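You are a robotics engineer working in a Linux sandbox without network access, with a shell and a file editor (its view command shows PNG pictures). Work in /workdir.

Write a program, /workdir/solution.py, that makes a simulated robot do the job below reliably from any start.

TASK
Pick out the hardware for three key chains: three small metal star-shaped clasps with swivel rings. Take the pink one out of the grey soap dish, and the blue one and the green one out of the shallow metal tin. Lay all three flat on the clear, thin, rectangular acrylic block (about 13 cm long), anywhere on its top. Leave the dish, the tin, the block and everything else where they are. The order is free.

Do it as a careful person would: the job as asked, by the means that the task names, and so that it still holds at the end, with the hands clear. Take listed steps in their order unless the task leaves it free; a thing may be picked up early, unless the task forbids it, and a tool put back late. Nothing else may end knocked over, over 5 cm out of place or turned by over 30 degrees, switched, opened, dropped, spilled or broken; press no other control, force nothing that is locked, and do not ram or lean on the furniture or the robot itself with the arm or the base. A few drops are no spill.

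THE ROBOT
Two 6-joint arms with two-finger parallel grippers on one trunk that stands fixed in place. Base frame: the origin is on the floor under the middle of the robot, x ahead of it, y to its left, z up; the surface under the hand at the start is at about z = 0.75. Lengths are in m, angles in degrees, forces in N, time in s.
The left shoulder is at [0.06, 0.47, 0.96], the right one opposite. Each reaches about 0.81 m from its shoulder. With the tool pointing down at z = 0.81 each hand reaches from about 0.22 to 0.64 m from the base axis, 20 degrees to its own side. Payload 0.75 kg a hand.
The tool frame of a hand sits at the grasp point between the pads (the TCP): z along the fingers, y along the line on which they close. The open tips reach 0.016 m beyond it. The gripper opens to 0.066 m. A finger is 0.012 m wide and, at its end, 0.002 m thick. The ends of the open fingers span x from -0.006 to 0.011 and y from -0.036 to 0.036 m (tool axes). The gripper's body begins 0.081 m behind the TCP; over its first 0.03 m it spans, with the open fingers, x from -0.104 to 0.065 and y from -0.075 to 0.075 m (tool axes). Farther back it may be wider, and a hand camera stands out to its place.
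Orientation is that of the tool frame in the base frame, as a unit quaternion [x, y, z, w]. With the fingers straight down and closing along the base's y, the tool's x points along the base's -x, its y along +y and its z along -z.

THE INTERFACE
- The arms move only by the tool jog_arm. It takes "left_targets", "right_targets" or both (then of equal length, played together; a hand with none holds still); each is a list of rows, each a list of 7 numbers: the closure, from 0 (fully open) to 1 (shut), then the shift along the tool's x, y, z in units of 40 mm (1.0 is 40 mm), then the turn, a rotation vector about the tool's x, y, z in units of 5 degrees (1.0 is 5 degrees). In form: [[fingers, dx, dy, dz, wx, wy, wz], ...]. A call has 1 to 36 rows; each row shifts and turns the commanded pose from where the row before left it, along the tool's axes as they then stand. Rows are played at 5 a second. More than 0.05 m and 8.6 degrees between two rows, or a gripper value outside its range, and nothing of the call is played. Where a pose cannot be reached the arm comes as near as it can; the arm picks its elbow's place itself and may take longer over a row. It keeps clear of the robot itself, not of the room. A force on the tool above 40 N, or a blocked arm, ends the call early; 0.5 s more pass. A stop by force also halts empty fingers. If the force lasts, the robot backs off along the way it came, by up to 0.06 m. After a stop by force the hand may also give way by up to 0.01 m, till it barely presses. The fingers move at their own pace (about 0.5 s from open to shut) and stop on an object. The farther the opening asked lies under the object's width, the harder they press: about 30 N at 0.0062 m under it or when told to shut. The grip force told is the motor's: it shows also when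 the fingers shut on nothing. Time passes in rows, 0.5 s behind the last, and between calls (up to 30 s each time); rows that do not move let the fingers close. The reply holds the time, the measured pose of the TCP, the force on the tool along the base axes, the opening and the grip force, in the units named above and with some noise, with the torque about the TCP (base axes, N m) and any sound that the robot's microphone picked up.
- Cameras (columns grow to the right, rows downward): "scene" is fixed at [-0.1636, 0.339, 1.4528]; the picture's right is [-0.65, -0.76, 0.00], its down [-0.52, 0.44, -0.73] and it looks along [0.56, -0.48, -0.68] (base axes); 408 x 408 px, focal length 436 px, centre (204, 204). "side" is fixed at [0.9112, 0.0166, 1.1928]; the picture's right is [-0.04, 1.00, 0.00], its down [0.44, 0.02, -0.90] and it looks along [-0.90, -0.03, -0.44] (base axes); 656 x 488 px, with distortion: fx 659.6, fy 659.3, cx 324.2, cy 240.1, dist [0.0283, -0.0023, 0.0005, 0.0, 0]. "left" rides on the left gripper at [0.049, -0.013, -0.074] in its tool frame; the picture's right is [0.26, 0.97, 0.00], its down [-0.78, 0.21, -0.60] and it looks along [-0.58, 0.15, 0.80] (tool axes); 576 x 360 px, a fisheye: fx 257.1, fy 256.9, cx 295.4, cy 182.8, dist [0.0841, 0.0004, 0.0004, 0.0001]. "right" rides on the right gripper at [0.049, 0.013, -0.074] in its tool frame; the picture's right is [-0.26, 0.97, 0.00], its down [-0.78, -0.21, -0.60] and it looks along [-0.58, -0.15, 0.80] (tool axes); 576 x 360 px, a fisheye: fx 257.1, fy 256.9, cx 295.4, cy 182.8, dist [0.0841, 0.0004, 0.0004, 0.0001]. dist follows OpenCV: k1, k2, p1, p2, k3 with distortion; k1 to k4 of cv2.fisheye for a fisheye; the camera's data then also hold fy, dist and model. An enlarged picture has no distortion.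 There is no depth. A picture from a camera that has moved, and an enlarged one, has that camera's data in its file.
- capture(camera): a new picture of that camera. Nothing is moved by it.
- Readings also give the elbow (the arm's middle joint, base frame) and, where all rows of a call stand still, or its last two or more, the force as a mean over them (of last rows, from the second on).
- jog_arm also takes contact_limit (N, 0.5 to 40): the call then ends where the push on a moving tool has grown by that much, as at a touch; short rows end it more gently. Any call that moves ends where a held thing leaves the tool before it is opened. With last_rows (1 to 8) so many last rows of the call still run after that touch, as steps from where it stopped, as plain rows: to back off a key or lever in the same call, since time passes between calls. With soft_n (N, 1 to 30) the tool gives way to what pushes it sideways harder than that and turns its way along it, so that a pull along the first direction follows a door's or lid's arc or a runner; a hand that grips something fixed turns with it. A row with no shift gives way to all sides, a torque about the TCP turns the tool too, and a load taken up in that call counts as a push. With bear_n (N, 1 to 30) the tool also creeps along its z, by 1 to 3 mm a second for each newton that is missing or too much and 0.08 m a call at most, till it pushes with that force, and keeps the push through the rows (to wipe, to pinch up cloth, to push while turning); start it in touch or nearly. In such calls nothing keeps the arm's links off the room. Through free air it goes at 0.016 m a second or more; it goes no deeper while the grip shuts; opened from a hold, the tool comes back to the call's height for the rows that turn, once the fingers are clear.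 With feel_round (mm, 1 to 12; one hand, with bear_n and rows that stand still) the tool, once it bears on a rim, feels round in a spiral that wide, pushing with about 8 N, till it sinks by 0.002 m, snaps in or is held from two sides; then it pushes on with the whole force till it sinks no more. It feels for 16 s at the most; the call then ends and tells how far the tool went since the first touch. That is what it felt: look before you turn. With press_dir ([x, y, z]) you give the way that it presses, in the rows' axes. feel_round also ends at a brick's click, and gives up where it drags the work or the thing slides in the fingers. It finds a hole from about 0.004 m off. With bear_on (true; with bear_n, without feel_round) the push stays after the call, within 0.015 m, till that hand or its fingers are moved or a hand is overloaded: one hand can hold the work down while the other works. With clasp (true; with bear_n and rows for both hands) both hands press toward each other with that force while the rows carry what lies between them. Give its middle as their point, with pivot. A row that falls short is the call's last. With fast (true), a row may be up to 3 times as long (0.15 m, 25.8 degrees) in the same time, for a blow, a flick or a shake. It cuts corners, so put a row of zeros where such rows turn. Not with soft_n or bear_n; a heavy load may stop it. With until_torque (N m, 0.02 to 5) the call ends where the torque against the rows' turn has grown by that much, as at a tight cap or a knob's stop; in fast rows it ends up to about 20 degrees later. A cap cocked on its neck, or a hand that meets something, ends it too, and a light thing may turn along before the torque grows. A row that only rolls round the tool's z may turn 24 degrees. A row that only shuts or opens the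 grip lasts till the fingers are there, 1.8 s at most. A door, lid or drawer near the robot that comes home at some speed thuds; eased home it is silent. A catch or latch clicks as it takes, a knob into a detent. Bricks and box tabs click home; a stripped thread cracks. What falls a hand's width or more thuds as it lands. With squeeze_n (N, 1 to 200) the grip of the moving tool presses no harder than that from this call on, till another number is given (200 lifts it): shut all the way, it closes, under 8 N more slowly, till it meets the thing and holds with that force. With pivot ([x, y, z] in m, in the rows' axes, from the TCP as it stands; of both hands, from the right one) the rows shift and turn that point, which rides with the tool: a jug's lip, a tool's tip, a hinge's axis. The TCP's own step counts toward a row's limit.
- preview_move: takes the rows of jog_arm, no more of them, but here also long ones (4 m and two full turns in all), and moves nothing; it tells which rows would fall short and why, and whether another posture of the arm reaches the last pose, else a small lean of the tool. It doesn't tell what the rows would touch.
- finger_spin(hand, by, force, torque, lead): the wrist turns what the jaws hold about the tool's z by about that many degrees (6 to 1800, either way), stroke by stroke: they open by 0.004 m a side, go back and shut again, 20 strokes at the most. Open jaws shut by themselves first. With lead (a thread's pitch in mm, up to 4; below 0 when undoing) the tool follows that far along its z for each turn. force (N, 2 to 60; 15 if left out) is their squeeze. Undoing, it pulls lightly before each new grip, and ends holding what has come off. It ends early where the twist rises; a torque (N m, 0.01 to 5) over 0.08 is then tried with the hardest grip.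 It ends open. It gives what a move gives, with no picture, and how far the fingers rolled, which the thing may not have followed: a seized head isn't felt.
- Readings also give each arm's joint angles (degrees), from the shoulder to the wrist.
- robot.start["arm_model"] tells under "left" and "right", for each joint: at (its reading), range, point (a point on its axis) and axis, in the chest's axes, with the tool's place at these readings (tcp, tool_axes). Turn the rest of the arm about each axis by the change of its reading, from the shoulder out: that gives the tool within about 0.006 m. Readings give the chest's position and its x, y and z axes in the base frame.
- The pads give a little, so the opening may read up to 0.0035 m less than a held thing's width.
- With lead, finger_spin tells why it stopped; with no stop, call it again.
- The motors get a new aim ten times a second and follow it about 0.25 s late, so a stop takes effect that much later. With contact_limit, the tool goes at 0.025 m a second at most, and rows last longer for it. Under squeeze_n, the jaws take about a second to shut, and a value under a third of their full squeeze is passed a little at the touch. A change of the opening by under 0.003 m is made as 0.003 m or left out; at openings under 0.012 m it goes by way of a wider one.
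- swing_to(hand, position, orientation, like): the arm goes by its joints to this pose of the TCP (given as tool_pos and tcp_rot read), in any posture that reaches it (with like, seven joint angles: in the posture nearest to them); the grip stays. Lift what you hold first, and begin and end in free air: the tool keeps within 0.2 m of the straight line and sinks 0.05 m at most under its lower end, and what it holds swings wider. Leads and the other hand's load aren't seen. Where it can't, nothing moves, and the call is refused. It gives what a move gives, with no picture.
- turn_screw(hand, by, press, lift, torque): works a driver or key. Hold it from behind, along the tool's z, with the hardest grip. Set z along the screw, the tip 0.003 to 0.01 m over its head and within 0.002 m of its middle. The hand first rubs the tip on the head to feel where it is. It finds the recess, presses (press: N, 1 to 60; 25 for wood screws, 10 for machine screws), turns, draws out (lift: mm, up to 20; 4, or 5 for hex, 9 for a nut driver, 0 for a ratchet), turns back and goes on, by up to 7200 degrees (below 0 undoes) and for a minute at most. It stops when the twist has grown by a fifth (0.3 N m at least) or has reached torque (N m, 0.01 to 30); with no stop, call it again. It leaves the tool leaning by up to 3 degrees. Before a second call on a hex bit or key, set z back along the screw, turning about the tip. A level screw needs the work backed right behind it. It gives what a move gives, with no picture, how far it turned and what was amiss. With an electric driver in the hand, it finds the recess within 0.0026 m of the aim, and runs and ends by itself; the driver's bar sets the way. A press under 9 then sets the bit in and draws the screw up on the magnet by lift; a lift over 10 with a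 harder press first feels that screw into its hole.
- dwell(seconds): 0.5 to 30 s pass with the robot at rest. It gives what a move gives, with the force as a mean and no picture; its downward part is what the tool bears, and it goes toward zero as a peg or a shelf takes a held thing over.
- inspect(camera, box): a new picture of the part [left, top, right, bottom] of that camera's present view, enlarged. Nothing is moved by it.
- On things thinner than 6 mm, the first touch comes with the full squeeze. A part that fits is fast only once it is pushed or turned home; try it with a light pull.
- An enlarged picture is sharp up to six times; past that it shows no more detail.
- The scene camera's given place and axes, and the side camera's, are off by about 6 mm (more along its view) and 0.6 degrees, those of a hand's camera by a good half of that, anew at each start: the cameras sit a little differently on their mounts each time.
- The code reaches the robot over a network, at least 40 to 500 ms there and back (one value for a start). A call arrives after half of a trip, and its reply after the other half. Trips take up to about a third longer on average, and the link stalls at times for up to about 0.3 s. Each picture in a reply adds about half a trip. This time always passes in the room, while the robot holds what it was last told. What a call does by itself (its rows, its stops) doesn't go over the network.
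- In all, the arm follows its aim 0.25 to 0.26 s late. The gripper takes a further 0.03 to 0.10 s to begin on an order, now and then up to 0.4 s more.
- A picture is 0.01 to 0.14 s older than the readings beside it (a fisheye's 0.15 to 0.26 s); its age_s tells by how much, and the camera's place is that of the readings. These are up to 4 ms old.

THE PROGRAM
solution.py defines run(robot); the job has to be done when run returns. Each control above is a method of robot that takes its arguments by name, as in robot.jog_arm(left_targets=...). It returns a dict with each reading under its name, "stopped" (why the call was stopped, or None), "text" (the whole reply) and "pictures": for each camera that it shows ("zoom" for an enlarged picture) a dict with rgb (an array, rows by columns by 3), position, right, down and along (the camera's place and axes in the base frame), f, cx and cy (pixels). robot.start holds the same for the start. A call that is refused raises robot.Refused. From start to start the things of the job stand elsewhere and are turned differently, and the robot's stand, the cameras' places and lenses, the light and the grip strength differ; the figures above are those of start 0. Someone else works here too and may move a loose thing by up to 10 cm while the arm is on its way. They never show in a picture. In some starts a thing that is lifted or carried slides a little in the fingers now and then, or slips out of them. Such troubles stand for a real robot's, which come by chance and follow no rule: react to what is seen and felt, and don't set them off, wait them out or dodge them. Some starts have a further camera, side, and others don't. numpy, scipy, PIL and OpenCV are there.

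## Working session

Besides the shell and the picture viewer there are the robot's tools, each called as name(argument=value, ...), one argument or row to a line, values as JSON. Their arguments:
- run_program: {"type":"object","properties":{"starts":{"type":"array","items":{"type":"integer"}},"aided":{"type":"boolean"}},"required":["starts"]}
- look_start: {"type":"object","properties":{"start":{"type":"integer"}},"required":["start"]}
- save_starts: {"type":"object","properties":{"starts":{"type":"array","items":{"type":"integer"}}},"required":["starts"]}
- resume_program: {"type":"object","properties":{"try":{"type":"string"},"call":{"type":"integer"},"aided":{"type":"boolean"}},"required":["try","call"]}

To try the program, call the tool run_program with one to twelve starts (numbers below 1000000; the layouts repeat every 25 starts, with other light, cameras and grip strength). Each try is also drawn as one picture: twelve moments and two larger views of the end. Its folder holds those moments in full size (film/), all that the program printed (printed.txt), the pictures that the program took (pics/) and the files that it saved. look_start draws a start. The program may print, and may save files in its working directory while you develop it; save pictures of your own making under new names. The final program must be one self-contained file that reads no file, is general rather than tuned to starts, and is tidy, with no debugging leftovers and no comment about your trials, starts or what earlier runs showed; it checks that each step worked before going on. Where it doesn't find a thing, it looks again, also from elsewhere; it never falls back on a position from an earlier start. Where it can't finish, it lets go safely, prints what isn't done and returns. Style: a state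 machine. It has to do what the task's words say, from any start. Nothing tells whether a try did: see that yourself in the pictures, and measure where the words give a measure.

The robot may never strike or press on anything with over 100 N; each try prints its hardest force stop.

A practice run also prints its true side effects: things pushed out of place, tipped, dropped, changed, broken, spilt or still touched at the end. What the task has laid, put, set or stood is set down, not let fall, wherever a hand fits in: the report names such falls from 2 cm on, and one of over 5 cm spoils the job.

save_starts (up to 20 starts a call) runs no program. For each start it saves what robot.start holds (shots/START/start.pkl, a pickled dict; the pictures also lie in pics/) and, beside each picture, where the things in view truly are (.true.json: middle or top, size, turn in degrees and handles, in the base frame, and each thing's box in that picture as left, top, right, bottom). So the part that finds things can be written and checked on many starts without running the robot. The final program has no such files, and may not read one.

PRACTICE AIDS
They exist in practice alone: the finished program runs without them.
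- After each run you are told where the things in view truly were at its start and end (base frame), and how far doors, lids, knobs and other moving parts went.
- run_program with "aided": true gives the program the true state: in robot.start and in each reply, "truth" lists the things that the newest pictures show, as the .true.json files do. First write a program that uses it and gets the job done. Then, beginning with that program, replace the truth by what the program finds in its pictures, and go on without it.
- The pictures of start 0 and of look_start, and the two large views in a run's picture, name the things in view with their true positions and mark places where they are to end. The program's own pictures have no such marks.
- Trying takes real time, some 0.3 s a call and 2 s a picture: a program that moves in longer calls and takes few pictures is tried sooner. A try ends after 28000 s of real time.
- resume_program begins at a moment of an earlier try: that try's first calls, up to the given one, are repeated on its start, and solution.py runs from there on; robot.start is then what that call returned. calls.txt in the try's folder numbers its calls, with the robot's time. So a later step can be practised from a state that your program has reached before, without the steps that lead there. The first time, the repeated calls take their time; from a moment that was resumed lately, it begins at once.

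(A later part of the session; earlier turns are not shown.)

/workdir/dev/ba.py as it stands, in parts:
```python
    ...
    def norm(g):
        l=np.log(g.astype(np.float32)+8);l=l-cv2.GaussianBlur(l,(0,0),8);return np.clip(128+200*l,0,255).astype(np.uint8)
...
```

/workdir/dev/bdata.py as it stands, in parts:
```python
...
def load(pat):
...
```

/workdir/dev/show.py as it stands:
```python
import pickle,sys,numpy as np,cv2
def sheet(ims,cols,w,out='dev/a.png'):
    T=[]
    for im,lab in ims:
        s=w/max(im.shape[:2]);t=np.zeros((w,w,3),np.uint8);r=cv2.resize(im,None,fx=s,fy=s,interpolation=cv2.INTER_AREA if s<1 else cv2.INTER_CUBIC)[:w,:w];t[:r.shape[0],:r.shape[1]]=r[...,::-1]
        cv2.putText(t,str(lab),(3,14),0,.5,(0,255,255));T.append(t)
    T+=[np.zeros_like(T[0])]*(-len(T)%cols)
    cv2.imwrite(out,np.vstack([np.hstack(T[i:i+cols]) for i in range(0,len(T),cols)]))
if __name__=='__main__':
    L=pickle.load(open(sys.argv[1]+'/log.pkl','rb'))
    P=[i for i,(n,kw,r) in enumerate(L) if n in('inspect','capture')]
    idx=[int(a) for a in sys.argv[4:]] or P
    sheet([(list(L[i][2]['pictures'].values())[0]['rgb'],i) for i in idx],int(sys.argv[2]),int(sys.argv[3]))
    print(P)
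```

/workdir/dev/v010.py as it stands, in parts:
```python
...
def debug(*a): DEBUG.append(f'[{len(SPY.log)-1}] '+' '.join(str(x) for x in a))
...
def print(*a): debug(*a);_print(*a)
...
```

run_program(
  starts=[58,100,160,159,154,82,157,55],
  aided=true,
)

```text
start 58: the program ran to its end; ended at 316 s after 244 calls; force stops 0; side effects: none; picture: runs/019_start58/film.png
truly, at the start (base frame, m): star key clasp middle [0.388, -0.269, 0.761], turned -95.0 degrees; acrylic block top [0.359, -0.029, 0.759], turned -5.0 degrees; star key clasp middle [0.421, 0.096, 0.756], turned -90.0 degrees; star key clasp middle [0.42, 0.146, 0.756], turned -90.0 degrees; blue swivel ring middle [0.427, 0.108, 0.756], turned to -0.0 degrees (shut 0.0, open 360.0); small baking tin middle [0.42, 0.12, 0.757], turned -90.0 degrees; green swivel ring middle [0.433, 0.123, 0.756], turned to 0.0 degrees (shut 0.0, open 360.0); thick paintbrush middle [0.531, -0.083, 0.845], turned 124.0 degrees; acrylic block middle [0.359, -0.029, 0.754], turned -5.0 degrees; medium paintbrush middle [0.537, -0.067, 0.832], turned 127.0 degrees; bear key charm middle [0.446, -0.117, 0.754], turned -90.0 degrees; thin paintbrush middle [0.535, -0.056, 0.826], turned 154.0 degrees; yellow swivel ring middle [0.455, -0.167, 0.752], turned to -0.0 degrees (shut -100.0, open 100.0); clay cat charm middle [0.46, -0.19, 0.757], turned -90.0 degrees; paper rinse cup middle [0.519, -0.058, 0.806], turned -90.0 degrees; pink clasp gate middle [0.381, -0.276, 0.762], turned to -0.0 degrees (shut 0.0, open 28.0)
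truly, at the end (base frame, m): star key clasp middle [0.395, -0.021, 0.761], turned -127.0 degrees; acrylic block top [0.36, -0.027, 0.759], turned -5.0 degrees; star key clasp middle [0.365, -0.027, 0.761], turned -78.0 degrees; star key clasp middle [0.334, -0.022, 0.761], turned -179.0 degrees; unpainted bear middle [0.351, 0.43, 0.754], turned -110.0 degrees; unpainted bear middle [0.371, 0.36, 0.754], turned -75.0 degrees; soap dish middle [0.39, -0.268, 0.762], turned 0.0 degrees; unpainted heart middle [0.434, 0.4, 0.754], turned -80.0 degrees; unpainted heart middle [0.449, 0.466, 0.754], turned -125.0 degrees; acrylic clay roller middle [0.41, 0.543, 0.762], turned -87.0 degrees; clay cat charm middle [0.46, -0.19, 0.757], turned -90.0 degrees; yellow swivel ring middle [0.455, -0.167, 0.752], turned to -0.0 degrees (shut -100.0, open 100.0); silicone clay shaper middle [0.56, 0.405, 0.753], turned 7.0 degrees; small baking tin middle [0.421, 0.118, 0.757], turned -90.0 degrees; varnish brush middle [0.59, 0.36, 0.754], turned -10.0 degrees; soft clay lump middle [0.405, 0.66, 0.767]
truly, parts that move: blue swivel ring turns from 0 (shut) to 360 (open) degrees: -0 at the start, -0 to -0 on the way, 0 at the end; green swivel ring turns from 0 (shut) to 360 (open) degrees: 0 at the start, 0 to 0 on the way, 0 at the end; yellow swivel ring turns from -100 (shut) to 100 (open) degrees: -0 at the start, -0 to -0 on the way, -0 at the end; pink clasp gate turns from 0 (shut) to 28 (open) degrees: -0 at the start, -0 to -0 on the way, -0 at the end; pink swivel ring turns from 0 (shut) to 360 (open) degrees: 2.8 at the start, 2.8 to 17.1 on the way, 11.3 at the end; charm clasp turns from 0 (shut) to 360 (open) degrees: 0 at the start, 0 to 0 on the way, 0 at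 the end; green clasp gate turns from 0 (shut) to 28 (open) degrees: -0 at the start, -0 to -0 on the way, -0 at the end; blue clasp gate turns from 0 (shut) to 28 (open) degrees: -0 at the start, -0 to 2.9 on the way, -0 at the end
All three clasps lie on the block.

start 100: the program ran to its end; ended at 277 s after 217 calls; force stops 0; side effects: none; picture: runs/019_start100/film.png
truly, at the start (base frame, m): star key clasp middle [0.338, -0.219, 0.761], turned -95.0 degrees; acrylic block top [0.301, -0.06, 0.759], turned -87.0 degrees; star key clasp middle [0.371, 0.146, 0.756], turned -90.0 degrees; star key clasp middle [0.37, 0.196, 0.756], turned -90.0 degrees; thick paintbrush middle [0.481, -0.033, 0.845], turned 124.0 degrees; medium paintbrush middle [0.487, -0.018, 0.832], turned 127.0 degrees; thin paintbrush middle [0.485, -0.007, 0.826], turned 154.0 degrees; blue clasp gate middle [0.365, 0.151, 0.756], turned to -0.0 degrees (shut 0.0, open 28.0); green clasp gate middle [0.363, 0.187, 0.756], turned to -0.0 degrees (shut 0.0, open 28.0); blue swivel ring middle [0.377, 0.158, 0.756], turned to -0.0 degrees (shut 0.0, open 360.0); green swivel ring middle [0.383, 0.173, 0.756], turned to 0.0 degrees (shut 0.0, open 360.0); small baking tin middle [0.37, 0.17, 0.757], turned -90.0 degrees; acrylic block middle [0.301, -0.06, 0.754], turned -87.0 degrees; paper rinse cup middle [0.469, -0.009, 0.806], turned -90.0 degrees; clay cat charm middle [0.41, -0.14, 0.757], turned -90.0 degrees; bear key charm middle [0.396, -0.067, 0.754], turned -90.0 degrees
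truly, at the end (base frame, m): star key clasp middle [0.297, -0.088, 0.761], turned -73.0 degrees; acrylic block top [0.3, -0.058, 0.759], turned -86.0 degrees; star key clasp middle [0.295, -0.059, 0.761], turned -140.0 degrees; star key clasp middle [0.291, -0.014, 0.761], turned -78.0 degrees; unpainted bear middle [0.321, 0.41, 0.754], turned -75.0 degrees; unpainted bear middle [0.301, 0.48, 0.754], turned -110.0 degrees; unpainted heart middle [0.384, 0.45, 0.754], turned -80.0 degrees; soap dish middle [0.34, -0.216, 0.762], turned 0.0 degrees; unpainted heart middle [0.399, 0.515, 0.754], turned -125.0 degrees; acrylic clay roller middle [0.36, 0.593, 0.762], turned -87.0 degrees; silicone clay shaper middle [0.51, 0.455, 0.753], turned 7.0 degrees; small baking tin middle [0.372, 0.169, 0.757], turned -90.0 degrees; varnish brush middle [0.54, 0.41, 0.754], turned -10.0 degrees; ink pad lid middle [0.568, -0.39, 0.763], turned to -0.0 degrees (shut 0.0, open 170.0); clay cat charm middle [0.41, -0.14, 0.757], turned -90.0 degrees; ink pad middle [0.57, -0.39, 0.755], turned -82.0 degrees
truly, parts that move: blue clasp gate turns from 0 (shut) to 28 (open) degrees: -0 at the start, -0 to 3.8 on the way, -0 at the end; green clasp gate turns from 0 (shut) to 28 (open) degrees: -0 at the start, -0 to -0 on the way, -0 at the end; blue swivel ring turns from 0 (shut) to 360 (open) degrees: -0 at the start, -0 to -0 on the way, 0 at the end; green swivel ring turns from 0 (shut) to 360 (open) degrees: 0 at the start, 0 to 0 on the way, 0 at the end; yellow swivel ring turns from -100 (shut) to 100 (open) degrees: -0 at the start, -0 to -0 on the way, -0 at the end; pink swivel ring turns from 0 (shut) to 360 (open) degrees: 2.8 at the start, 2.7 to 2.8 on the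 way, 2.7 at the end; pink clasp gate turns from 0 (shut) to 28 (open) degrees: -0 at the start, -0 to -0 on the way, -0 at the end; pliers handle turns from 0 (shut) to 34 (open) degrees: -0 at the start, -0 to -0 on the way, -0 at the end
All three clasps lie on the block.

start 160: the program ran to its end; ended at 327 s after 228 calls; force stops 0; side effects: none; picture: runs/019_start160/film.png
truly, at the start (base frame, m): star key clasp middle [0.338, -0.219, 0.761], turned -95.0 degrees; acrylic block top [0.303, -0.079, 0.759], turned 93.0 degrees; star key clasp middle [0.371, 0.146, 0.756], turned -90.0 degrees; star key clasp middle [0.37, 0.196, 0.756], turned -90.0 degrees; thick paintbrush middle [0.481, -0.033, 0.845], turned 124.0 degrees; medium paintbrush middle [0.487, -0.018, 0.832], turned 127.0 degrees; thin paintbrush middle [0.485, -0.007, 0.826], turned 154.0 degrees; case snap tab middle [0.52, -0.052, 0.817], turned to -0.0 degrees (shut 0.0, open 25.0); paper rinse cup middle [0.469, -0.009, 0.806], turned -90.0 degrees; clay cat charm middle [0.41, -0.14, 0.757], turned -90.0 degrees; yellow swivel ring middle [0.405, -0.117, 0.752], turned to -0.0 degrees (shut -100.0, open 100.0); bear key charm middle [0.396, -0.067, 0.754], turned -90.0 degrees; case lid middle [0.533, -0.076, 0.786], turned to 136.2 degrees (shut 0.0, open 136.0); glue tube middle [0.475, -0.066, 0.756], turned -90.0 degrees; clay star bead middle [0.412, -0.013, 0.754], turned -90.0 degrees; acrylic block middle [0.303, -0.079, 0.754], turned 93.0 degrees
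truly, at the end (base frame, m): star key clasp middle [0.303, -0.111, 0.761], turned -70.0 degrees; acrylic block top [0.304, -0.079, 0.759], turned 92.0 degrees; star key clasp middle [0.299, -0.082, 0.761], turned -156.0 degrees; star key clasp middle [0.298, -0.038, 0.761], turned -83.0 degrees; unpainted bear middle [0.321, 0.41, 0.754], turned -75.0 degrees; unpainted bear middle [0.301, 0.48, 0.754], turned -110.0 degrees; unpainted heart middle [0.384, 0.45, 0.754], turned -80.0 degrees; soap dish middle [0.341, -0.216, 0.762], turned 0.0 degrees; unpainted heart middle [0.399, 0.515, 0.754], turned -125.0 degrees; acrylic clay roller middle [0.36, 0.593, 0.762], turned -87.0 degrees; silicone clay shaper middle [0.51, 0.455, 0.753], turned 7.0 degrees; small baking tin middle [0.382, 0.16, 0.757], turned -90.0 degrees; varnish brush middle [0.54, 0.41, 0.754], turned -10.0 degrees; pink swivel ring middle [0.322, -0.128, 0.761], turned to 2.8 degrees (shut 0.0, open 360.0); pink clasp gate middle [0.299, -0.122, 0.761], turned to -0.0 degrees (shut 0.0, open 28.0); ink pad lid middle [0.568, -0.39, 0.763], turned to -0.0 degrees (shut 0.0, open 170.0)
truly, parts that move: case snap tab turns from 0 (shut) to 25 (open) degrees: -0 at the start, -0 to -0 on the way, -0 at the end; yellow swivel ring turns from -100 (shut) to 100 (open) degrees: -0 at the start, -0 to -0 on the way, -0 at the end; case lid turns from 0 (shut) to 136 (open) degrees: 136.2 at the start, 136.2 to 136.2 on the way, 136.2 at the end; pink swivel ring turns from 0 (shut) to 360 (open) degrees: 2.8 at the start, 2.8 to 2.8 on the way, 2.8 at the end; pink clasp gate turns from 0 (shut) to 28 (open) degrees: -0 at the start, -0 to -0 on the way, -0 at the end; green clasp gate turns from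 0 (shut) to 28 (open) degrees: -0 at the start, -0 to -0 on the way, -0 at the end; green swivel ring turns from 0 (shut) to 360 (open) degrees: 0 at the start, 0 to 0 on the way, 0 at the end; blue clasp gate turns from 0 (shut) to 28 (open) degrees: -0 at the start, -0 to 2.9 on the way, -0 at the end
search, blue clasp: the clasp did not keep still
All three clasps lie on the block.

start 159: the program ran to its end; ended at 324 s after 253 calls; force stops 0; side effects: none; picture: runs/019_start159/film.png
truly, at the start (base frame, m): star key clasp middle [0.338, -0.219, 0.761], turned -95.0 degrees; acrylic block top [0.286, -0.017, 0.759], turned 86.0 degrees; star key clasp middle [0.371, 0.146, 0.756], turned -90.0 degrees; star key clasp middle [0.37, 0.196, 0.756], turned -90.0 degrees; thick paintbrush middle [0.481, -0.033, 0.845], turned 124.0 degrees; medium paintbrush middle [0.487, -0.017, 0.832], turned 127.0 degrees; thin paintbrush middle [0.485, -0.006, 0.826], turned 154.0 degrees; paper rinse cup middle [0.469, -0.008, 0.806], turned -90.0 degrees; bear key charm middle [0.396, -0.067, 0.754], turned -90.0 degrees; case snap tab middle [0.52, -0.052, 0.817], turned to -0.0 degrees (shut 0.0, open 25.0); clay cat charm middle [0.41, -0.14, 0.757], turned -90.0 degrees; yellow swivel ring middle [0.405, -0.117, 0.752], turned to -0.0 degrees (shut -100.0, open 100.0); acrylic block middle [0.286, -0.017, 0.754], turned 86.0 degrees; clay star bead middle [0.412, -0.013, 0.754], turned -90.0 degrees; pink clasp gate middle [0.331, -0.226, 0.762], turned to -0.0 degrees (shut 0.0, open 28.0); green clasp gate middle [0.363, 0.187, 0.756], turned to -0.0 degrees (shut 0.0, open 28.0)
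truly, at the end (base frame, m): star key clasp middle [0.277, -0.048, 0.761], turned -74.0 degrees; acrylic block top [0.284, -0.015, 0.759], turned 85.0 degrees; star key clasp middle [0.28, -0.016, 0.761], turned -160.0 degrees; star key clasp middle [0.282, 0.029, 0.761], turned -88.0 degrees; unpainted bear middle [0.321, 0.41, 0.754], turned -75.0 degrees; unpainted bear middle [0.301, 0.48, 0.754], turned -110.0 degrees; unpainted heart middle [0.384, 0.45, 0.754], turned -80.0 degrees; soap dish middle [0.341, -0.218, 0.762], turned 0.0 degrees; unpainted heart middle [0.399, 0.516, 0.754], turned -125.0 degrees; acrylic clay roller middle [0.36, 0.593, 0.762], turned -87.0 degrees; small baking tin middle [0.375, 0.169, 0.757], turned -90.0 degrees; clay cat charm middle [0.41, -0.14, 0.757], turned -90.0 degrees; ink pad lid middle [0.568, -0.39, 0.763], turned to -0.0 degrees (shut 0.0, open 170.0); ink pad middle [0.57, -0.39, 0.755], turned -82.0 degrees; yellow swivel ring middle [0.405, -0.117, 0.752], turned to -0.0 degrees (shut -100.0, open 100.0); kitchen scale middle [0.375, -0.67, 0.759], turned -90.0 degrees
truly, parts that move: case snap tab turns from 0 (shut) to 25 (open) degrees: -0 at the start, -0 to -0 on the way, -0 at the end; yellow swivel ring turns from -100 (shut) to 100 (open) degrees: -0 at the start, -0 to -0 on the way, -0 at the end; pink clasp gate turns from 0 (shut) to 28 (open) degrees: -0 at the start, -0 to -0 on the way, -0 at the end; green clasp gate turns from 0 (shut) to 28 (open) degrees: -0 at the start, -0 to -0 on the way, -0 at the end; pink swivel ring turns from 0 (shut) to 360 (open) degrees: 2.8 at the start, 2.8 to 2.8 on the way, 2.8 at the end; green swivel ring turns from 0 (shut) to 360 (open) degrees: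 0 at the start, 0 to 0 on the way, 0 at the end; blue swivel ring turns from 0 (shut) to 360 (open) degrees: -0 at the start, -0 to -0 on the way, -0 at the end; blue clasp gate turns from 0 (shut) to 28 (open) degrees: -0 at the start, -0 to 2.9 on the way, -0 at the end
All three clasps lie on the block.

start 154: the program ran to its end; ended at 275 s after 232 calls; force stops 0; side effects: none; picture: runs/019_start154/film.png
truly, at the start (base frame, m): star key clasp middle [0.338, -0.219, 0.761], turned -95.0 degrees; acrylic block top [0.296, -0.032, 0.759], turned 54.0 degrees; star key clasp middle [0.371, 0.146, 0.756], turned -90.0 degrees; star key clasp middle [0.37, 0.196, 0.756], turned -90.0 degrees; thick paintbrush middle [0.481, -0.033, 0.845], turned 124.0 degrees; medium paintbrush middle [0.487, -0.017, 0.832], turned 127.0 degrees; clay cat charm middle [0.41, -0.14, 0.757], turned -90.0 degrees; yellow swivel ring middle [0.405, -0.117, 0.752], turned to -0.0 degrees (shut -100.0, open 100.0); case snap tab middle [0.52, -0.052, 0.817], turned to -0.0 degrees (shut 0.0, open 25.0); thin paintbrush middle [0.485, -0.006, 0.826], turned 154.0 degrees; bear key charm middle [0.396, -0.067, 0.754], turned -90.0 degrees; paper rinse cup middle [0.469, -0.008, 0.806], turned -90.0 degrees; soap dish middle [0.34, -0.22, 0.762], turned 0.0 degrees; pink clasp gate middle [0.331, -0.226, 0.762], turned to -0.0 degrees (shut 0.0, open 28.0); glue tube middle [0.475, -0.066, 0.756], turned -90.0 degrees; case lid middle [0.533, -0.076, 0.786], turned to 136.2 degrees (shut 0.0, open 136.0)
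truly, at the end (base frame, m): star key clasp middle [0.271, -0.058, 0.761], turned -14.0 degrees; acrylic block top [0.297, -0.032, 0.759], turned 53.0 degrees; star key clasp middle [0.293, -0.026, 0.761], turned -178.0 degrees; star key clasp middle [0.32, 0.009, 0.761], turned -112.0 degrees; unpainted bear middle [0.321, 0.41, 0.754], turned -75.0 degrees; unpainted bear middle [0.301, 0.48, 0.754], turned -110.0 degrees; unpainted heart middle [0.384, 0.45, 0.754], turned -80.0 degrees; soap dish middle [0.338, -0.218, 0.762], turned 0.0 degrees; unpainted heart middle [0.399, 0.516, 0.754], turned -125.0 degrees; acrylic clay roller middle [0.36, 0.593, 0.762], turned -87.0 degrees; small baking tin middle [0.367, 0.17, 0.757], turned -90.0 degrees; varnish brush middle [0.54, 0.41, 0.754], turned -10.0 degrees; clay cat charm middle [0.41, -0.14, 0.757], turned -90.0 degrees; ink pad lid middle [0.568, -0.39, 0.763], turned to -0.0 degrees (shut 0.0, open 170.0); charm clasp middle [0.407, -0.137, 0.752], turned to 0.0 degrees (shut 0.0, open 360.0); ink pad middle [0.57, -0.39, 0.755], turned -82.0 degrees
truly, parts that move: yellow swivel ring turns from -100 (shut) to 100 (open) degrees: -0 at the start, -0 to -0 on the way, -0 at the end; case snap tab turns from 0 (shut) to 25 (open) degrees: -0 at the start, -0 to -0 on the way, -0 at the end; pink clasp gate turns from 0 (shut) to 28 (open) degrees: -0 at the start, -0 to -0 on the way, -0 at the end; case lid turns from 0 (shut) to 136 (open) degrees: 136.2 at the start, 136.2 to 136.2 on the way, 136.2 at the end; pink swivel ring turns from 0 (shut) to 360 (open) degrees: 2.8 at the start, 2.7 to 2.8 on the way, 2.7 at the end; green clasp gate turns from 0 (shut) to 28 (open) degrees: -0 at the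 start, -0 to -0 on the way, -0 at the end; green swivel ring turns from 0 (shut) to 360 (open) degrees: 0 at the start, 0 to 0 on the way, 0 at the end; blue swivel ring turns from 0 (shut) to 360 (open) degrees: -0 at the start, -0 to -0 on the way, 0 at the end
All three clasps lie on the block.

start 82: the program ran to its end; ended at 292 s after 219 calls; force stops 0; side effects: none; picture: runs/019_start82/film.png
truly, at the start (base frame, m): star key clasp middle [0.288, -0.169, 0.761], turned -95.0 degrees; acrylic block top [0.257, -0.009, 0.759], turned -72.0 degrees; star key clasp middle [0.321, 0.196, 0.756], turned -90.0 degrees; star key clasp middle [0.32, 0.246, 0.756], turned -90.0 degrees; thick paintbrush middle [0.431, 0.017, 0.845], turned 124.0 degrees; medium paintbrush middle [0.437, 0.032, 0.832], turned 127.0 degrees; thin paintbrush middle [0.435, 0.043, 0.826], turned 154.0 degrees; case snap tab middle [0.47, -0.002, 0.817], turned to -0.0 degrees (shut 0.0, open 25.0); clay cat charm middle [0.36, -0.09, 0.757], turned -90.0 degrees; yellow swivel ring middle [0.355, -0.067, 0.752], turned to -0.0 degrees (shut -100.0, open 100.0); paper rinse cup middle [0.419, 0.041, 0.806], turned -90.0 degrees; bear key charm middle [0.346, -0.017, 0.754], turned -90.0 degrees; case lid middle [0.483, -0.026, 0.786], turned to 136.2 degrees (shut 0.0, open 136.0); glue tube middle [0.425, -0.016, 0.756], turned -90.0 degrees; soap dish middle [0.29, -0.17, 0.762], turned 0.0 degrees; pink clasp gate middle [0.28, -0.176, 0.762], turned to -0.0 degrees (shut 0.0, open 28.0)
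truly, at the end (base frame, m): star key clasp middle [0.267, -0.052, 0.761], turned 30.0 degrees; acrylic block top [0.26, -0.01, 0.759], turned -72.0 degrees; star key clasp middle [0.256, -0.015, 0.761], turned -133.0 degrees; star key clasp middle [0.25, 0.034, 0.761], turned -114.0 degrees; unpainted bear middle [0.271, 0.46, 0.754], turned -75.0 degrees; unpainted heart middle [0.334, 0.5, 0.754], turned -80.0 degrees; unpainted bear middle [0.251, 0.53, 0.754], turned -110.0 degrees; small baking tin middle [0.324, 0.216, 0.757], turned -90.0 degrees; unpainted heart middle [0.349, 0.566, 0.754], turned -125.0 degrees; soap dish middle [0.289, -0.169, 0.762], turned 0.0 degrees; silicone clay shaper middle [0.46, 0.505, 0.753], turned 7.0 degrees; varnish brush middle [0.49, 0.46, 0.754], turned -10.0 degrees; ink pad lid middle [0.518, -0.34, 0.763], turned to -0.0 degrees (shut 0.0, open 170.0); paper cup middle [0.502, 0.218, 0.806], turned -90.0 degrees; ink pad middle [0.52, -0.34, 0.755], turned -82.0 degrees; kraft backing card middle [0.5, -0.49, 0.75], turned -85.0 degrees
truly, parts that move: case snap tab turns from 0 (shut) to 25 (open) degrees: -0 at the start, -0 to -0 on the way, -0 at the end; yellow swivel ring turns from -100 (shut) to 100 (open) degrees: -0 at the start, -0 to -0 on the way, -0 at the end; case lid turns from 0 (shut) to 136 (open) degrees: 136.2 at the start, 136.2 to 136.2 on the way, 136.2 at the end; pink clasp gate turns from 0 (shut) to 28 (open) degrees: -0 at the start, -0 to -0 on the way, -0 at the end; green clasp gate turns from 0 (shut) to 28 (open) degrees: -0 at the start, -0 to -0 on the way, -0 at the end; green swivel ring turns from 0 (shut) to 360 (open) degrees: 0 at the start, 0 to 0 on the way, -0 at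 the end; blue swivel ring turns from 0 (shut) to 360 (open) degrees: -0 at the start, -0 to 0.2 on the way, 0.2 at the end; pink swivel ring turns from 0 (shut) to 360 (open) degrees: 2.8 at the start, 2.8 to 2.8 on the way, 2.8 at the end
All three clasps lie on the block.

start 157: the program ran to its end; ended at 267 s after 219 calls; force stops 0; side effects: none; picture: runs/019_start157/film.png
truly, at the start (base frame, m): star key clasp middle [0.288, -0.169, 0.761], turned -95.0 degrees; acrylic block top [0.257, -0.009, 0.759], turned -72.0 degrees; star key clasp middle [0.321, 0.196, 0.756], turned -90.0 degrees; star key clasp middle [0.32, 0.246, 0.756], turned -90.0 degrees; green swivel ring middle [0.333, 0.223, 0.756], turned to 0.0 degrees (shut 0.0, open 360.0); paper cup middle [0.502, 0.218, 0.806], turned -90.0 degrees; blue swivel ring middle [0.327, 0.208, 0.756], turned to -0.0 degrees (shut 0.0, open 360.0); small baking tin middle [0.32, 0.22, 0.757], turned -90.0 degrees; bottle cap middle [0.512, 0.146, 0.841], turned -43.0 degrees; thick paintbrush middle [0.431, 0.017, 0.845], turned 124.0 degrees; paint bottle middle [0.512, 0.146, 0.796], turned -43.0 degrees; jewellery pliers middle [0.471, 0.124, 0.754], turned -90.0 degrees; crumpled tissue middle [0.443, 0.111, 0.757]; thin paintbrush middle [0.435, 0.043, 0.826], turned 154.0 degrees; medium paintbrush middle [0.437, 0.032, 0.832], turned 127.0 degrees; acrylic block middle [0.257, -0.009, 0.754], turned -72.0 degrees
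truly, at the end (base frame, m): star key clasp middle [0.265, -0.038, 0.761], turned -70.0 degrees; acrylic block top [0.258, -0.011, 0.759], turned -72.0 degrees; star key clasp middle [0.249, -0.012, 0.761], turned -130.0 degrees; star key clasp middle [0.248, 0.032, 0.761], turned -149.0 degrees; unpainted bear middle [0.271, 0.46, 0.754], turned -75.0 degrees; unpainted heart middle [0.334, 0.5, 0.754], turned -80.0 degrees; unpainted bear middle [0.251, 0.53, 0.754], turned -110.0 degrees; small baking tin middle [0.32, 0.219, 0.757], turned -90.0 degrees; unpainted heart middle [0.349, 0.566, 0.754], turned -125.0 degrees; soap dish middle [0.29, -0.17, 0.762], turned 0.0 degrees; silicone clay shaper middle [0.46, 0.505, 0.753], turned 7.0 degrees; varnish brush middle [0.49, 0.46, 0.754], turned -10.0 degrees; ink pad lid middle [0.518, -0.34, 0.763], turned to -0.0 degrees (shut 0.0, open 170.0); ink pad middle [0.52, -0.34, 0.755], turned -82.0 degrees; paper cup middle [0.502, 0.218, 0.806], turned -90.0 degrees; kraft backing card middle [0.5, -0.49, 0.75], turned -85.0 degrees
truly, parts that move: green swivel ring turns from 0 (shut) to 360 (open) degrees: 0 at the start, 0 to 0 on the way, 0 at the end; blue swivel ring turns from 0 (shut) to 360 (open) degrees: -0 at the start, -0.1 to -0 on the way, -0.1 at the end; yellow swivel ring turns from -100 (shut) to 100 (open) degrees: -0 at the start, -0 to -0 on the way, -0 at the end; pink swivel ring turns from 0 (shut) to 360 (open) degrees: 2.8 at the start, 2.8 to 2.8 on the way, 2.8 at the end; ink pad lid turns from 0 (shut) to 170 (open) degrees: -0 at the start, -0 to -0 on the way, -0 at the end; green clasp gate turns from 0 (shut) to 28 (open) degrees: -0 at the start, -0 to -0 on the way,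 -0 at the end; blue clasp gate turns from 0 (shut) to 28 (open) degrees: -0 at the start, -0 to 2.2 on the way, -0 at the end; pliers handle turns from 0 (shut) to 34 (open) degrees: -0 at the start, -0 to -0 on the way, -0 at the end
All three clasps lie on the block.

start 55: the program ran to its end; ended at 294 s after 229 calls; force stops 0; side effects: none; picture: runs/019_start55/film.png
truly, at the start (base frame, m): star key clasp middle [0.288, -0.169, 0.761], turned -95.0 degrees; acrylic block top [0.238, -0.034, 0.759], turned 92.0 degrees; star key clasp middle [0.321, 0.196, 0.756], turned -90.0 degrees; star key clasp middle [0.32, 0.246, 0.756], turned -90.0 degrees; thick paintbrush middle [0.431, 0.017, 0.845], turned 124.0 degrees; medium paintbrush middle [0.437, 0.032, 0.832], turned 127.0 degrees; paper cup middle [0.502, 0.218, 0.806], turned -90.0 degrees; case snap tab middle [0.47, -0.002, 0.817], turned to -0.0 degrees (shut 0.0, open 25.0); thin paintbrush middle [0.435, 0.043, 0.826], turned 154.0 degrees; clay cat charm middle [0.36, -0.09, 0.757], turned -90.0 degrees; bottle cap middle [0.512, 0.146, 0.841], turned -43.0 degrees; yellow swivel ring middle [0.355, -0.067, 0.752], turned to -0.0 degrees (shut -100.0, open 100.0); paper rinse cup middle [0.419, 0.041, 0.806], turned -90.0 degrees; bear key charm middle [0.346, -0.017, 0.754], turned -90.0 degrees; soap dish middle [0.29, -0.17, 0.762], turned 0.0 degrees; green swivel ring middle [0.333, 0.223, 0.756], turned to 0.0 degrees (shut 0.0, open 360.0)
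truly, at the end (base frame, m): star key clasp middle [0.236, -0.069, 0.761], turned -71.0 degrees; acrylic block top [0.243, -0.037, 0.759], turned 92.0 degrees; star key clasp middle [0.237, -0.038, 0.761], turned -141.0 degrees; star key clasp middle [0.235, 0.008, 0.761], turned -76.0 degrees; unpainted bear middle [0.271, 0.46, 0.754], turned -75.0 degrees; unpainted heart middle [0.334, 0.5, 0.754], turned -80.0 degrees; unpainted bear middle [0.251, 0.53, 0.754], turned -110.0 degrees; small baking tin middle [0.326, 0.214, 0.757], turned -90.0 degrees; unpainted heart middle [0.349, 0.566, 0.754], turned -125.0 degrees; silicone clay shaper middle [0.46, 0.505, 0.753], turned 7.0 degrees; soap dish middle [0.287, -0.168, 0.762], turned 0.0 degrees; ink pad lid middle [0.518, -0.34, 0.763], turned to -0.0 degrees (shut 0.0, open 170.0); varnish brush middle [0.49, 0.46, 0.754], turned -10.0 degrees; paper cup middle [0.502, 0.218, 0.806], turned -90.0 degrees; ink pad middle [0.52, -0.34, 0.755], turned -82.0 degrees; kraft backing card middle [0.5, -0.49, 0.75], turned -85.0 degrees
truly, parts that move: case snap tab turns from 0 (shut) to 25 (open) degrees: -0 at the start, -0 to -0 on the way, -0 at the end; yellow swivel ring turns from -100 (shut) to 100 (open) degrees: -0 at the start, -0 to -0 on the way, -0 at the end; green swivel ring turns from 0 (shut) to 360 (open) degrees: 0 at the start, 0 to 0 on the way, 0 at the end; pink swivel ring turns from 0 (shut) to 360 (open) degrees: 2.8 at the start, 2.8 to 2.9 on the way, 2.9 at the end; green clasp gate turns from 0 (shut) to 28 (open) degrees: -0 at the start, -0 to -0 on the way, -0 at the end; blue swivel ring turns from 0 (shut) to 360 (open) degrees: -0 at the start, -0 to -0 on the way, 0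 at the end; blue clasp gate turns from 0 (shut) to 28 (open) degrees: -0 at the start, -0 to 3 on the way, -0 at the end; pliers handle turns from 0 (shut) to 34 (open) degrees: -0 at the start, -0 to -0 on the way, -0 at the end
All three clasps lie on the block.
```

```bash
cd /workdir; python3 dev/summ.py 'runs/019*'; for r in runs/019*; do echo $r $(grep ' wide' $r/debug.txt | python3 -c "
import sys,re
rows=[]
for l in sys.stdin:
    m=re.findall(r'\[([^\]]*)\]',l)[-1]
    rows.append([float(x) for x in m.split()])
print(sorted((int(sum(r)),int(max(r[:2])),int(min(r[2:]))) for r in rows)[:3])
") $(grep fingers $r/debug.txt | sed 's/.*\]//' | tr '\n' ' ') $(grep ' search' $r/debug.txt | cut -c1-80); done; grep -h ' hover' runs/019*/debug.txt | cut -c1-100 | head -40
```

```text
019_start100 218 zmax 0.799 F 32 block 2/1 tin 2/0 dish 4/0 | b:19.2,-1.8,-2 g:25.3,-1.7,-2 p:25.3,-0.4,2 | b:6.3/100. g:5.4/9.2 p:5.8/6.8
019_start154 233 zmax 0.797 F 29 block 1/-1 tin 3/0 dish 3/0 | b:19.4,-0.2,3 g:25.3,-0.1,2 p:25.1,1.7,6 | b:4.4/100. g:3.7/9.9 p:6.9/9.3
019_start157 220 zmax 0.798 F 29 block 2/0 tin 1/0 dish 0/0 | b:18.2,4.1,14 g:25.3,-1.3,-1 p:25.3,-0.3,2 | b:2.6/100. g:2.8/9.5 p:4.9/9.8
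019_start159 254 zmax 0.799 F 31 block 3/-1 tin 5/0 dish 2/0 | b:19.4,0.6,5 g:25.2,-1.,0 p:25.2,0.,2 | b:6.7/100. g:3.7/10.0 p:4.2/10.5
019_start160 229 zmax 0.798 F 36 block 1/-1 tin 16/0 dish 4/0 | b:19.5,-1.4,-1 g:25.3,-1.9,-2 p:25.3,-0.,1 | b:7.4/100. g:7.4/10.9 p:1.7/7.9
      [19] search, blue clasp: the clasp did not keep still
019_start55 230 zmax 0.8 F 28 block 6/0 tin 8/0 dish 4/0 | b:19.2,-1.2,-1 g:25.2,-2.6,-5 p:25.5,0.4,1 | b:5.3/100. g:2.9/11.3 p:3.1/7.4
019_start58 245 zmax 0.799 F 34 block 2/0 tin 2/0 dish 2/0 | b:18.6,2.9,10 g:25.3,-0.9,-1 p:25.3,-0.1,2 | b:4.5/100. g:6.4/9.7 p:2.8/6.9
019_start82 220 zmax 0.801 F 28 block 3/0 tin 6/0 dish 1/0 | b:19.3,-0.4,2 g:25.3,-0.9,0 p:25.3,0.3,1 | b:6.7/100. g:6.5/8.0 p:4.0/11.2
runs/019_start100 [(317, 46, 128), (342, 34, 136), (343, 33, 131)] 0.79 0 0.77 0
runs/019_start154 [(279, 52, 74), (280, 45, 65), (298, 46, 74)] 0.67 0 0.85 0
runs/019_start157 [(382, 49, 117), (383, 47, 147), (394, 52, 143)] 0.81 0 0.82 0
runs/019_start159 [(308, 43, 107), (358, 46, 127), (419, 54, 146)] 0.78 0 0.72 0
runs/019_start160 [(286, 28, 99), (319, 37, 112), (376, 38, 148)] 0.81 0 0.64 0 [19] search, blue clasp: the clasp did not keep still
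runs/019_start55 [(392, 52, 136), (396, 57, 113), (396, 63, 138)] 0.86 20 0.75 0
runs/019_start58 [(228, 54, 82), (230, 47, 84), (235, 53, 80)] 0.77 0 0.57 -60 [18] search blue [0.32 0.18 0.758] 0.82 [422.2 101. 749. ]
runs/019_start82 [(335, 35, 131), (335, 38, 116), (346, 48, 119)] 0.83 0 0.8 0
[62]   hover [ 58.  33.  20. 167.] [ 5.2 -5.8] 1 []
[67]   hover [ 71.  21.  20. 162.] [0. 0.] 0 []
[127]   hover [  7.  32. 140.  30.] [ 4.2 -2.8] 1 [[0.4, -6.0]]
[130]   hover [ 65.   1. 120.  32.] [ 0.1 -1. ] 1 [[-0.2, 2.5]]
[201]   hover [33. 43. 40. 65.] [-0.3  3. ] -1 [[-0.0, -0.2], [0.1, 1.5]]
[63]   hover [ 16.  62. 158.  40.] [ 1.3 -3.4] 2 []
[136]   hover [17. 65. 43. 18.] [-1.9 -2.3] -2 [[5.6, -1.5]]
[140]   hover [22. 65. 41. 11.] [-4.4  0.9] 1 [[4.5, -1.0]]
[214]   hover [ 11.  46.  59. 124.] [-1.2 -1.6] 0 [[0.5, 0.3], [1.4, 0.4]]
[64]   hover [ 67.  19.  62. 179.] [-5.1 -0.7] 0 []
[67]   hover [ 69.  27.  71. 172.] [-0.3  0.9] 0 []
[130]   hover [ 20.  58.  86. 122.] [-3.8 -1.3] 0 [[-0.0, 1.1]]
[201]   hover [ 16.  61.  49. 100.] [-1.6 -1.5] 1 [[-0.6, 0.1]]
[70]   hover [ 45.  63. 156.  36.] [0.2 2. ] -1 []
[145]   hover [ 36.  24.  33. 133.] [0.1 1. ] 1 [[-2.1, -1.0]]
[236]   hover [ 13.   0.  85. 101.] [-2.1 -0.8] 1 [[0.7, -0.2], [0.8, -0.4]]
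[77]   hover [ 62.   1.   1. 148.] [-0.7 -6. ] -2 []
[83]   hover [ 64.   9.  15. 139.] [ 0.1 -1. ] 0 []
[137]   hover [60. 32. 49. 35.] [-1.9 -1.2] 0 [[2.1, -1.9]]
[211]   hover [44. 58. 28. 64.] [3.9 2.3] 0 [[0.1, -1.3], [1.2, -0.7]]
[66]   hover [ 57.  21.  37. 141.] [-5.  2.] -2 []
[69]   hover [ 57.  29.  26. 151.] [0. 0.] 1 []
[131]   hover [ 71.  50. 110.  26.] [-6.1  2.9] -1 [[1.2, 1.1]]
[136]   hover [ 51.  50. 126.  22.] [-2. -0.] 0 [[1.6, -0.3]]
[210]   hover [-21.  57.  39.  67.] [-2.1  1.9] 0 [[-0.0, -1.8], [0.1, 0.4]]
[71]   hover [  0.  44.  35. 122.] [-3.8  2.3] 0 []
[133]   hover [  0.   0. 100. 100.] [0.2 2. ] -1 [[-3.8, 0.0]]
[227]   hover [ 0. 56. 72. 48.] [ 0.9 -2.1] 1 [[-1.6, 1.3], [-3.7, 1.7]]
[62]   hover [ 58.  44.  37. 166.] [ 2.2 -0.3] 1 []
[117]   hover [ 44.   5.  33. 178.] [ 1.3 -0.6] 0 []
[202]   hover [ 23.  42.   6. 174.] [-4.8 -1.5] 2 [[-0.8, 1.1], [0.6, 0.2]]
```

```bash
cd /workdir; cat dev/trace.py; cat dev/slips.py; grep -n 'held\|hover' runs/019_start82/debug.txt | cut -c1-60
```

```text
import pickle,sys,numpy as np
L=pickle.load(open(sys.argv[1]+'/log.pkl','rb'));lo=int(sys.argv[2]) if len(sys.argv)>2 else 0;hi=int(sys.argv[3]) if len(sys.argv)>3 else 9999
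seen={}
for i,(n,kw,r) in enumerate(L):
    ch=[]
    for t in r.get('truth',[]) or []:
        if t['name'] in('star key clasp','small baking tin','soap dish','acrylic block','paper rinse cup'):
            v=(tuple(t.get('centre',t.get('top'))),t.get('yaw'),t.get('tilt'))
            if v not in seen.setdefault(t['name'],set()): seen[t['name']].add(v);ch.append(f"{t['name'].split()[-1]}{v}")
    if not lo<=i<=hi: continue
    if n=='jog_arm':
        h='left' if 'left_targets' in kw else 'right';rows=np.array(kw[h+'_targets'])
        if len(sys.argv)>2: print(i,h[0],len(rows),np.round(rows[:,1:4].sum(0)*40,1),np.round(np.array(r[h+'_tool_pos'])*1000,1),r[h+'_wrist_force'],r[h+'_width'],r['stopped'] or '',*ch)
        elif ch: print(i,n,*ch)
    elif ch or len(sys.argv)>2: print(i,n,kw.get('camera',kw.get('tag','')),*ch)
import pickle,sys,glob,numpy as np
for d in sorted(sum((glob.glob(a) for a in sys.argv[1:]),[])):
    try: L=pickle.load(open(d+'/log.pkl','rb'))
    except Exception: continue
    for i,(n,kw,r) in enumerate(L):
        if n=='jog_arm' and r['stopped'] and 'left the tool' in r['stopped']:
            h='left' if 'left_targets' in kw else 'right'
            j=i
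            while not(L[j][0]=='jog_arm' and L[j][1].get(h+'_targets',[[0]])[0][0]<.99): j-=1
            G=[k for k in range(j+1,i+1) if L[k][0]=='jog_arm'];g=L[G[0]][2]
            p=np.array(r[h+'_tool_pos']);
            t=[(t['centre'],t['tilt']) for t in L[min(i+1,len(L)-1)][2].get('truth',[]) if t['name']=='star key clasp' and np.linalg.norm((t['centre']-p)[:2])<.06]
            print(d[5:],i,h,'dt',round(r['clock']-g['clock'],1),'moved',np.round((p-g[h+'_tool_pos'])*1000),'w',g[h+'_width'],t)
7:[50]   held 0.0193 0.96 [-0.4  0.1 -0.3] [2. 1.] 2
8:[62]   hover [ 58.  44.  37. 166.] [ 2.2 -0.3] 1 []
9:[62]   held 0.0194 0.95 [-1.   0.   0.5] [3. 2.] 2
17:[104]   held 0.0253 0.87 [-0.9 -0.1 -2. ] [ 2. -0.] 0
18:[117]   hover [ 44.   5.  33. 178.] [ 1.3 -0.6] 0 []
19:[117]   held 0.0253 0.88 [-1.4 -0.1 -1.3] [ 2. -0.] 0
30:[193]   held 0.0253 0.95 [ 0.3 -0.1 -1.3] [2. 1.] 1
31:[202]   hover [ 23.  42.   6. 174.] [-4.8 -1.5] 2 [[-0.8,
32:[202]   held 0.0253 0.94 [ 0.5 -0.1 -1.2] [2. 1.] 1
```

```bash
cd /workdir; cat > dev/carry.py <<'E'
import pickle,sys,numpy as np,re
for d in sys.argv[1:]:
    L=pickle.load(open(d+'/log.pkl','rb'));D=open(d+'/debug.txt').read()
    for a,b in re.findall(r'\[(\d+)\] +held.*\n\[(\d+)\] +hover',D):
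        a,b=int(a),int(b);t0=L[a-2][2]['clock'];h='left' if 'left_targets' in L[a-1][1] else 'right';p0=np.array(L[a-2][2][h+'_tool_pos'])
        print(d[9:],h[0],' '.join(f"{r['clock']-t0:.1f}s:{np.linalg.norm((r[h+'_tool_pos']-p0)[:2])*1000:.0f},{(r[h+'_tool_pos'][2]-p0[2])*1000:.0f}" for n,kw,r in L[a-1:b] if n=='jog_arm'))
E
python3 dev/carry.py runs/019_start82 runs/019_start100 runs/019_start58; python3 dev/slips.py 'runs/00[89]*' 'runs/01[0129]*'
```

```text
start82 l 1.1s:4,8 3.2s:2,27 4.2s:3,28 5.1s:11,34 6.0s:28,36 6.9s:47,28 8.0s:75,28 9.1s:105,27 10.1s:138,28 11.2s:177,28 12.3s:218,28 13.4s:219,28
start82 l 1.1s:6,10 3.3s:4,25 4.4s:4,26 5.3s:12,33 6.2s:28,34 7.0s:49,28 8.1s:75,28 9.2s:107,28 10.3s:142,27 11.4s:180,28 12.5s:224,28 13.3s:225,25 14.4s:225,25
start82 r 1.0s:5,11 3.7s:2,26 4.7s:2,26 5.8s:19,40 7.3s:41,31 9.0s:73,28 10.9s:108,29 11.8s:109,20 12.9s:109,19
start100 l 1.5s:3,7 3.6s:2,26 4.6s:2,27 5.5s:8,34 6.3s:25,36 7.2s:44,27 8.2s:71,29 9.2s:101,27 10.8s:134,27 11.8s:171,28 13.4s:210,27 14.4s:211,27
start100 l 1.1s:4,8 3.2s:2,25 4.2s:2,26 5.1s:7,31 5.9s:25,39 6.8s:45,28 7.8s:71,28 8.9s:103,28 9.9s:137,28 11.0s:175,27 12.0s:217,28 12.8s:218,25 13.9s:218,24
start100 r 1.0s:6,10 3.4s:5,26 4.4s:5,26 5.3s:15,37 6.1s:34,33 7.2s:61,28 8.4s:93,29 9.9s:130,27 10.7s:133,21 11.8s:133,21
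start58 l 1.6s:1,3 3.8s:2,24 4.6s:1,27 5.6s:1,28 6.4s:9,37 7.8s:27,41 8.6s:48,28 9.6s:74,29 11.2s:107,29 12.2s:138,27 13.2s:139,27
start58 l 1.0s:1,2 3.4s:1,26 4.4s:1,27 5.2s:8,30 6.3s:25,33 7.3s:50,42 8.3s:75,28 9.4s:110,26 11.2s:145,27 12.5s:183,28 13.5s:183,29
start58 r 1.5s:4,9 3.8s:3,26 4.8s:3,27 5.8s:13,38 7.3s:26,31 8.7s:45,29 10.3s:71,28 12.4s:104,28 14.3s:137,29 16.3s:174,28 18.3s:211,29 20.3s:250,29 21.2s:250,20 22.2s:251,19
008_start0 201 right dt 2.8 moved [ 2.  3. 13.] w 0.0262 [([0.345, -0.214, 0.761], 1)]
009_start2 197 right dt 0.0 moved [0. 0. 0.] w 0.0182 [([0.347, -0.207, 0.776], 4)]
010_start7 244 right dt 6.5 moved [ 3.  1. 27.] w 0.0251 [([0.288, -0.189, 0.761], 14)]
011_start4 219 right dt 12.2 moved [-42. 118.  27.] w 0.0255 [([0.304, -0.135, 0.752], 0)]
012_start27 114 left dt 9.3 moved [-27. -60.  29.] w 0.0265 [([0.343, 0.139, 0.756], 0)]
012_start6 194 right dt 3.1 moved [ 4.  4. 11.] w 0.0262 [([0.335, -0.226, 0.761], 1)]
```

```bash
cd /workdir; awk -F'[][]' '$2>=240 && $2<=600' runs/015_start26/debug.txt | grep -v ' wide\| laid' | cut -c1-140 | head -40; python3 dev/trace.py runs/015_start26 | awk '$1>=235 && $1<=600' | cut -c1-160 | head; python3 dev/show.py runs/015_start26 6 240 | tr -d '[],' | tr ' ' '\n' | awk '$1>=250 && $1<=330' | tr '\n' ' '; cat dev/slip.py
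```

```text
[241] grip green skew [0.2 0.1 4.8] yaw -114 miss [-0.3 -0.2 -2. ] True
[245]   held 0.0252 0.86 [ 0.  -0.2 -2.2] [ 2. -1.] 2
[254] dropped green 0.59 [([0.313, 0.08, 0.762], 45)]
[257]   search green [0.31755096 0.08168705 0.758     ] 0.8 [316.9  82.4 742.8]
[257] pick green [313.7  81.7] -73  [1.08 0.66 1.3  1.31] -> 1
[263] seat, green clasp: the clasp is not where it was
[266]   search green [0.31372743 0.08165447 0.758     ] 0.81 [317.6  82.4 740.3]
[266] pick green [313.7  81.6] -73  [1.1  1.18 1.32 1.34] -> 0
[274] seat, green clasp: the clasp is not where it was
[277]   search green [0.31421516 0.07787558 0.758     ] 0.82 [317.5  83.  741.5]
[277] pick green [313.8  82.1] -73  [1.59 1.17 1.32 1.33] -> 1
[291] seat, green clasp: the clasp did not keep still
[297] pick pink [ 334.7 -220.7] -65  [0.51 0.73 0.83 1.41] -> 0
[323] grip pink skew [ 1.4 -2.1  2.4] yaw 62 miss [ 0.9  0.3 -1. ] True
[327]   held 0.0252 0.95 [ 0.9 -0.1 -0.8] [3. 2.] -1
[335] dropped pink 0.39 [([0.338, -0.158, 0.752], 0)]
[338] pick pink [ 338.1 -159.7] -30  [0.44 0.81 0.78 0.9 ] -> 0
[365] seat, pink clasp: the clasp is not where it was
[369] pick pink [ 337.8 -158.1] -30  [0.97 0.79 0.8  0.88] -> 1
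[384] seat, pink clasp: the fingers have met something
[388] pick pink [ 334.2 -160. ] -31  [0.98 1.3  0.82 0.89] -> 2
[403] seat, pink clasp: the fingers have met something
[408]   search green [0.31456002 0.08002321 0.758     ] 0.82 [317.6  82.9 741. ]
[408] pick green [313.8  82.2] -74  [1.6  1.68 1.32 1.34] -> 2
[416] seat, green clasp: the clasp is not where it was
[419]   search green [0.31509708 0.07872162 0.758     ] 0.8 [317.2  82.8 742.2]
[419] pick green [313.8  81.9] -73  [1.62 1.69 1.84 1.36] -> 3
[425] seat, green clasp: the clasp is not where it was
[428]   search green [0.31379587 0.08191736 0.758     ] 0.8 [317.1  82.5 742.3]
[428] pick green [313.7  81.8] -73  [1.59 1.67 1.81 1.83] -> 0
[442] seat, green clasp: the clasp did not keep still
[446] pick pink [ 335.1 -158.5] -30  [0.98 1.17 1.31 0.72] -> 3
[475] grip pink skew [ 1.5 -2.4  2.3] yaw 60 miss [-1.3 -0.2 -0.3] True
[479]   held 0.042 0.94 [-0.5 -1.1 -1.1] [ 0. -0.] -1
[487] dropped pink 0.59 [([0.299, -0.065, 0.761], 0)]
[490] pick pink [303.4 -69.4] -13  [0.32 0.4  0.52 0.51] -> 0
[516] grip pink skew [ 2.  -1.1  2.8] yaw 114 miss [ 0.1 -1.9 -1. ] True
[520]   held 0.0252 0.93 [ 0.4 -0.1 -1.4] [ 2. -2.] 1
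[526] dropped pink 0.61 [([0.317, -0.056, 0.761], 0)]
[529] pick pink [315.8 -59.1] -11  [0.39 0.82 0.56 0.51] -> 0
242 jog_arm clasp((0.377, 0.192, 0.756), -93.0, 0) tin((0.38, 0.164, 0.757), -90.0, 0)
243 jog_arm tin((0.38, 0.163, 0.757), -90.0, 0)
244 jog_arm clasp((0.38, 0.19, 0.763), -93.0, 1)
246 jog_arm clasp((0.379, 0.19, 0.782), -93.0, 1)
247 jog_arm clasp((0.379, 0.191, 0.783), -93.0, 1)
248 jog_arm clasp((0.378, 0.182, 0.789), -94.0, 1)
249 jog_arm clasp((0.368, 0.163, 0.792), -97.0, 1)
250 jog_arm clasp((0.355, 0.14, 0.784), -100.0, 0)
251 jog_arm clasp((0.337, 0.115, 0.784), -104.0, 0)
252 jog_arm clasp((0.318, 0.081, 0.783), -108.0, 0)
257 259 260 263 266 268 269 272 274 277 279 280 283 285 287 289 291 294 297 299 300 303 305 307 309 311 316 323 327 
COUNT=dict(blue=2,green=3,pink=3)
_Job=Job
class Job(_Job):
    def __init__(s,robot):
        super().__init__(robot);s.todo=dict(COUNT);s.rng=np.random.default_rng(int(abs(robot.start['left_tool_pos'][0])*1e4)+SEED)
    def lift(s):
        nxt=super().lift()
        if s.todo[s.colour]<=0: return nxt
        s.todo[s.colour]-=1;s.tries[s.colour]=0;arm=s.arm
        spot,turn=plan_place(arm,s.shape,s.held,s.block,s.laid)
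        share=s.rng.uniform(0.15,0.6) if s.todo[s.colour] else s.rng.uniform(0.6,1)
        begin=arm.ends.pos;goal=s.block.apply(spot);pos=begin+share*(goal-begin)
        w=np.interp(share,[0,1],[arm.wrist_angle(tool_yaw(arm.tool.rot),begin),arm.wrist_angle(s.block.yaw+turn,goal)])
        s.convey(pos,bearing(pos-arm.shoulder)+w)
        s.clasps[s.colour],s.held=arm.ends*s.held,None
        arm.grip(arm.width+0.01)
        debug('dropped',s.colour,round(share,2),[(t['centre'],t['tilt']) for t in SPY.truth if t['name']=='star key clasp' and np.linalg.norm(np.subtract(t['centre'],pos)[:2])<.03])
        return s.choose
SEED=0
```

```bash
cd /workdir; python3 dev/show.py runs/015_start26 5 280 257 263 272 274 283 285 287 289 291 365 > /dev/null
```

```text
(no output)
```

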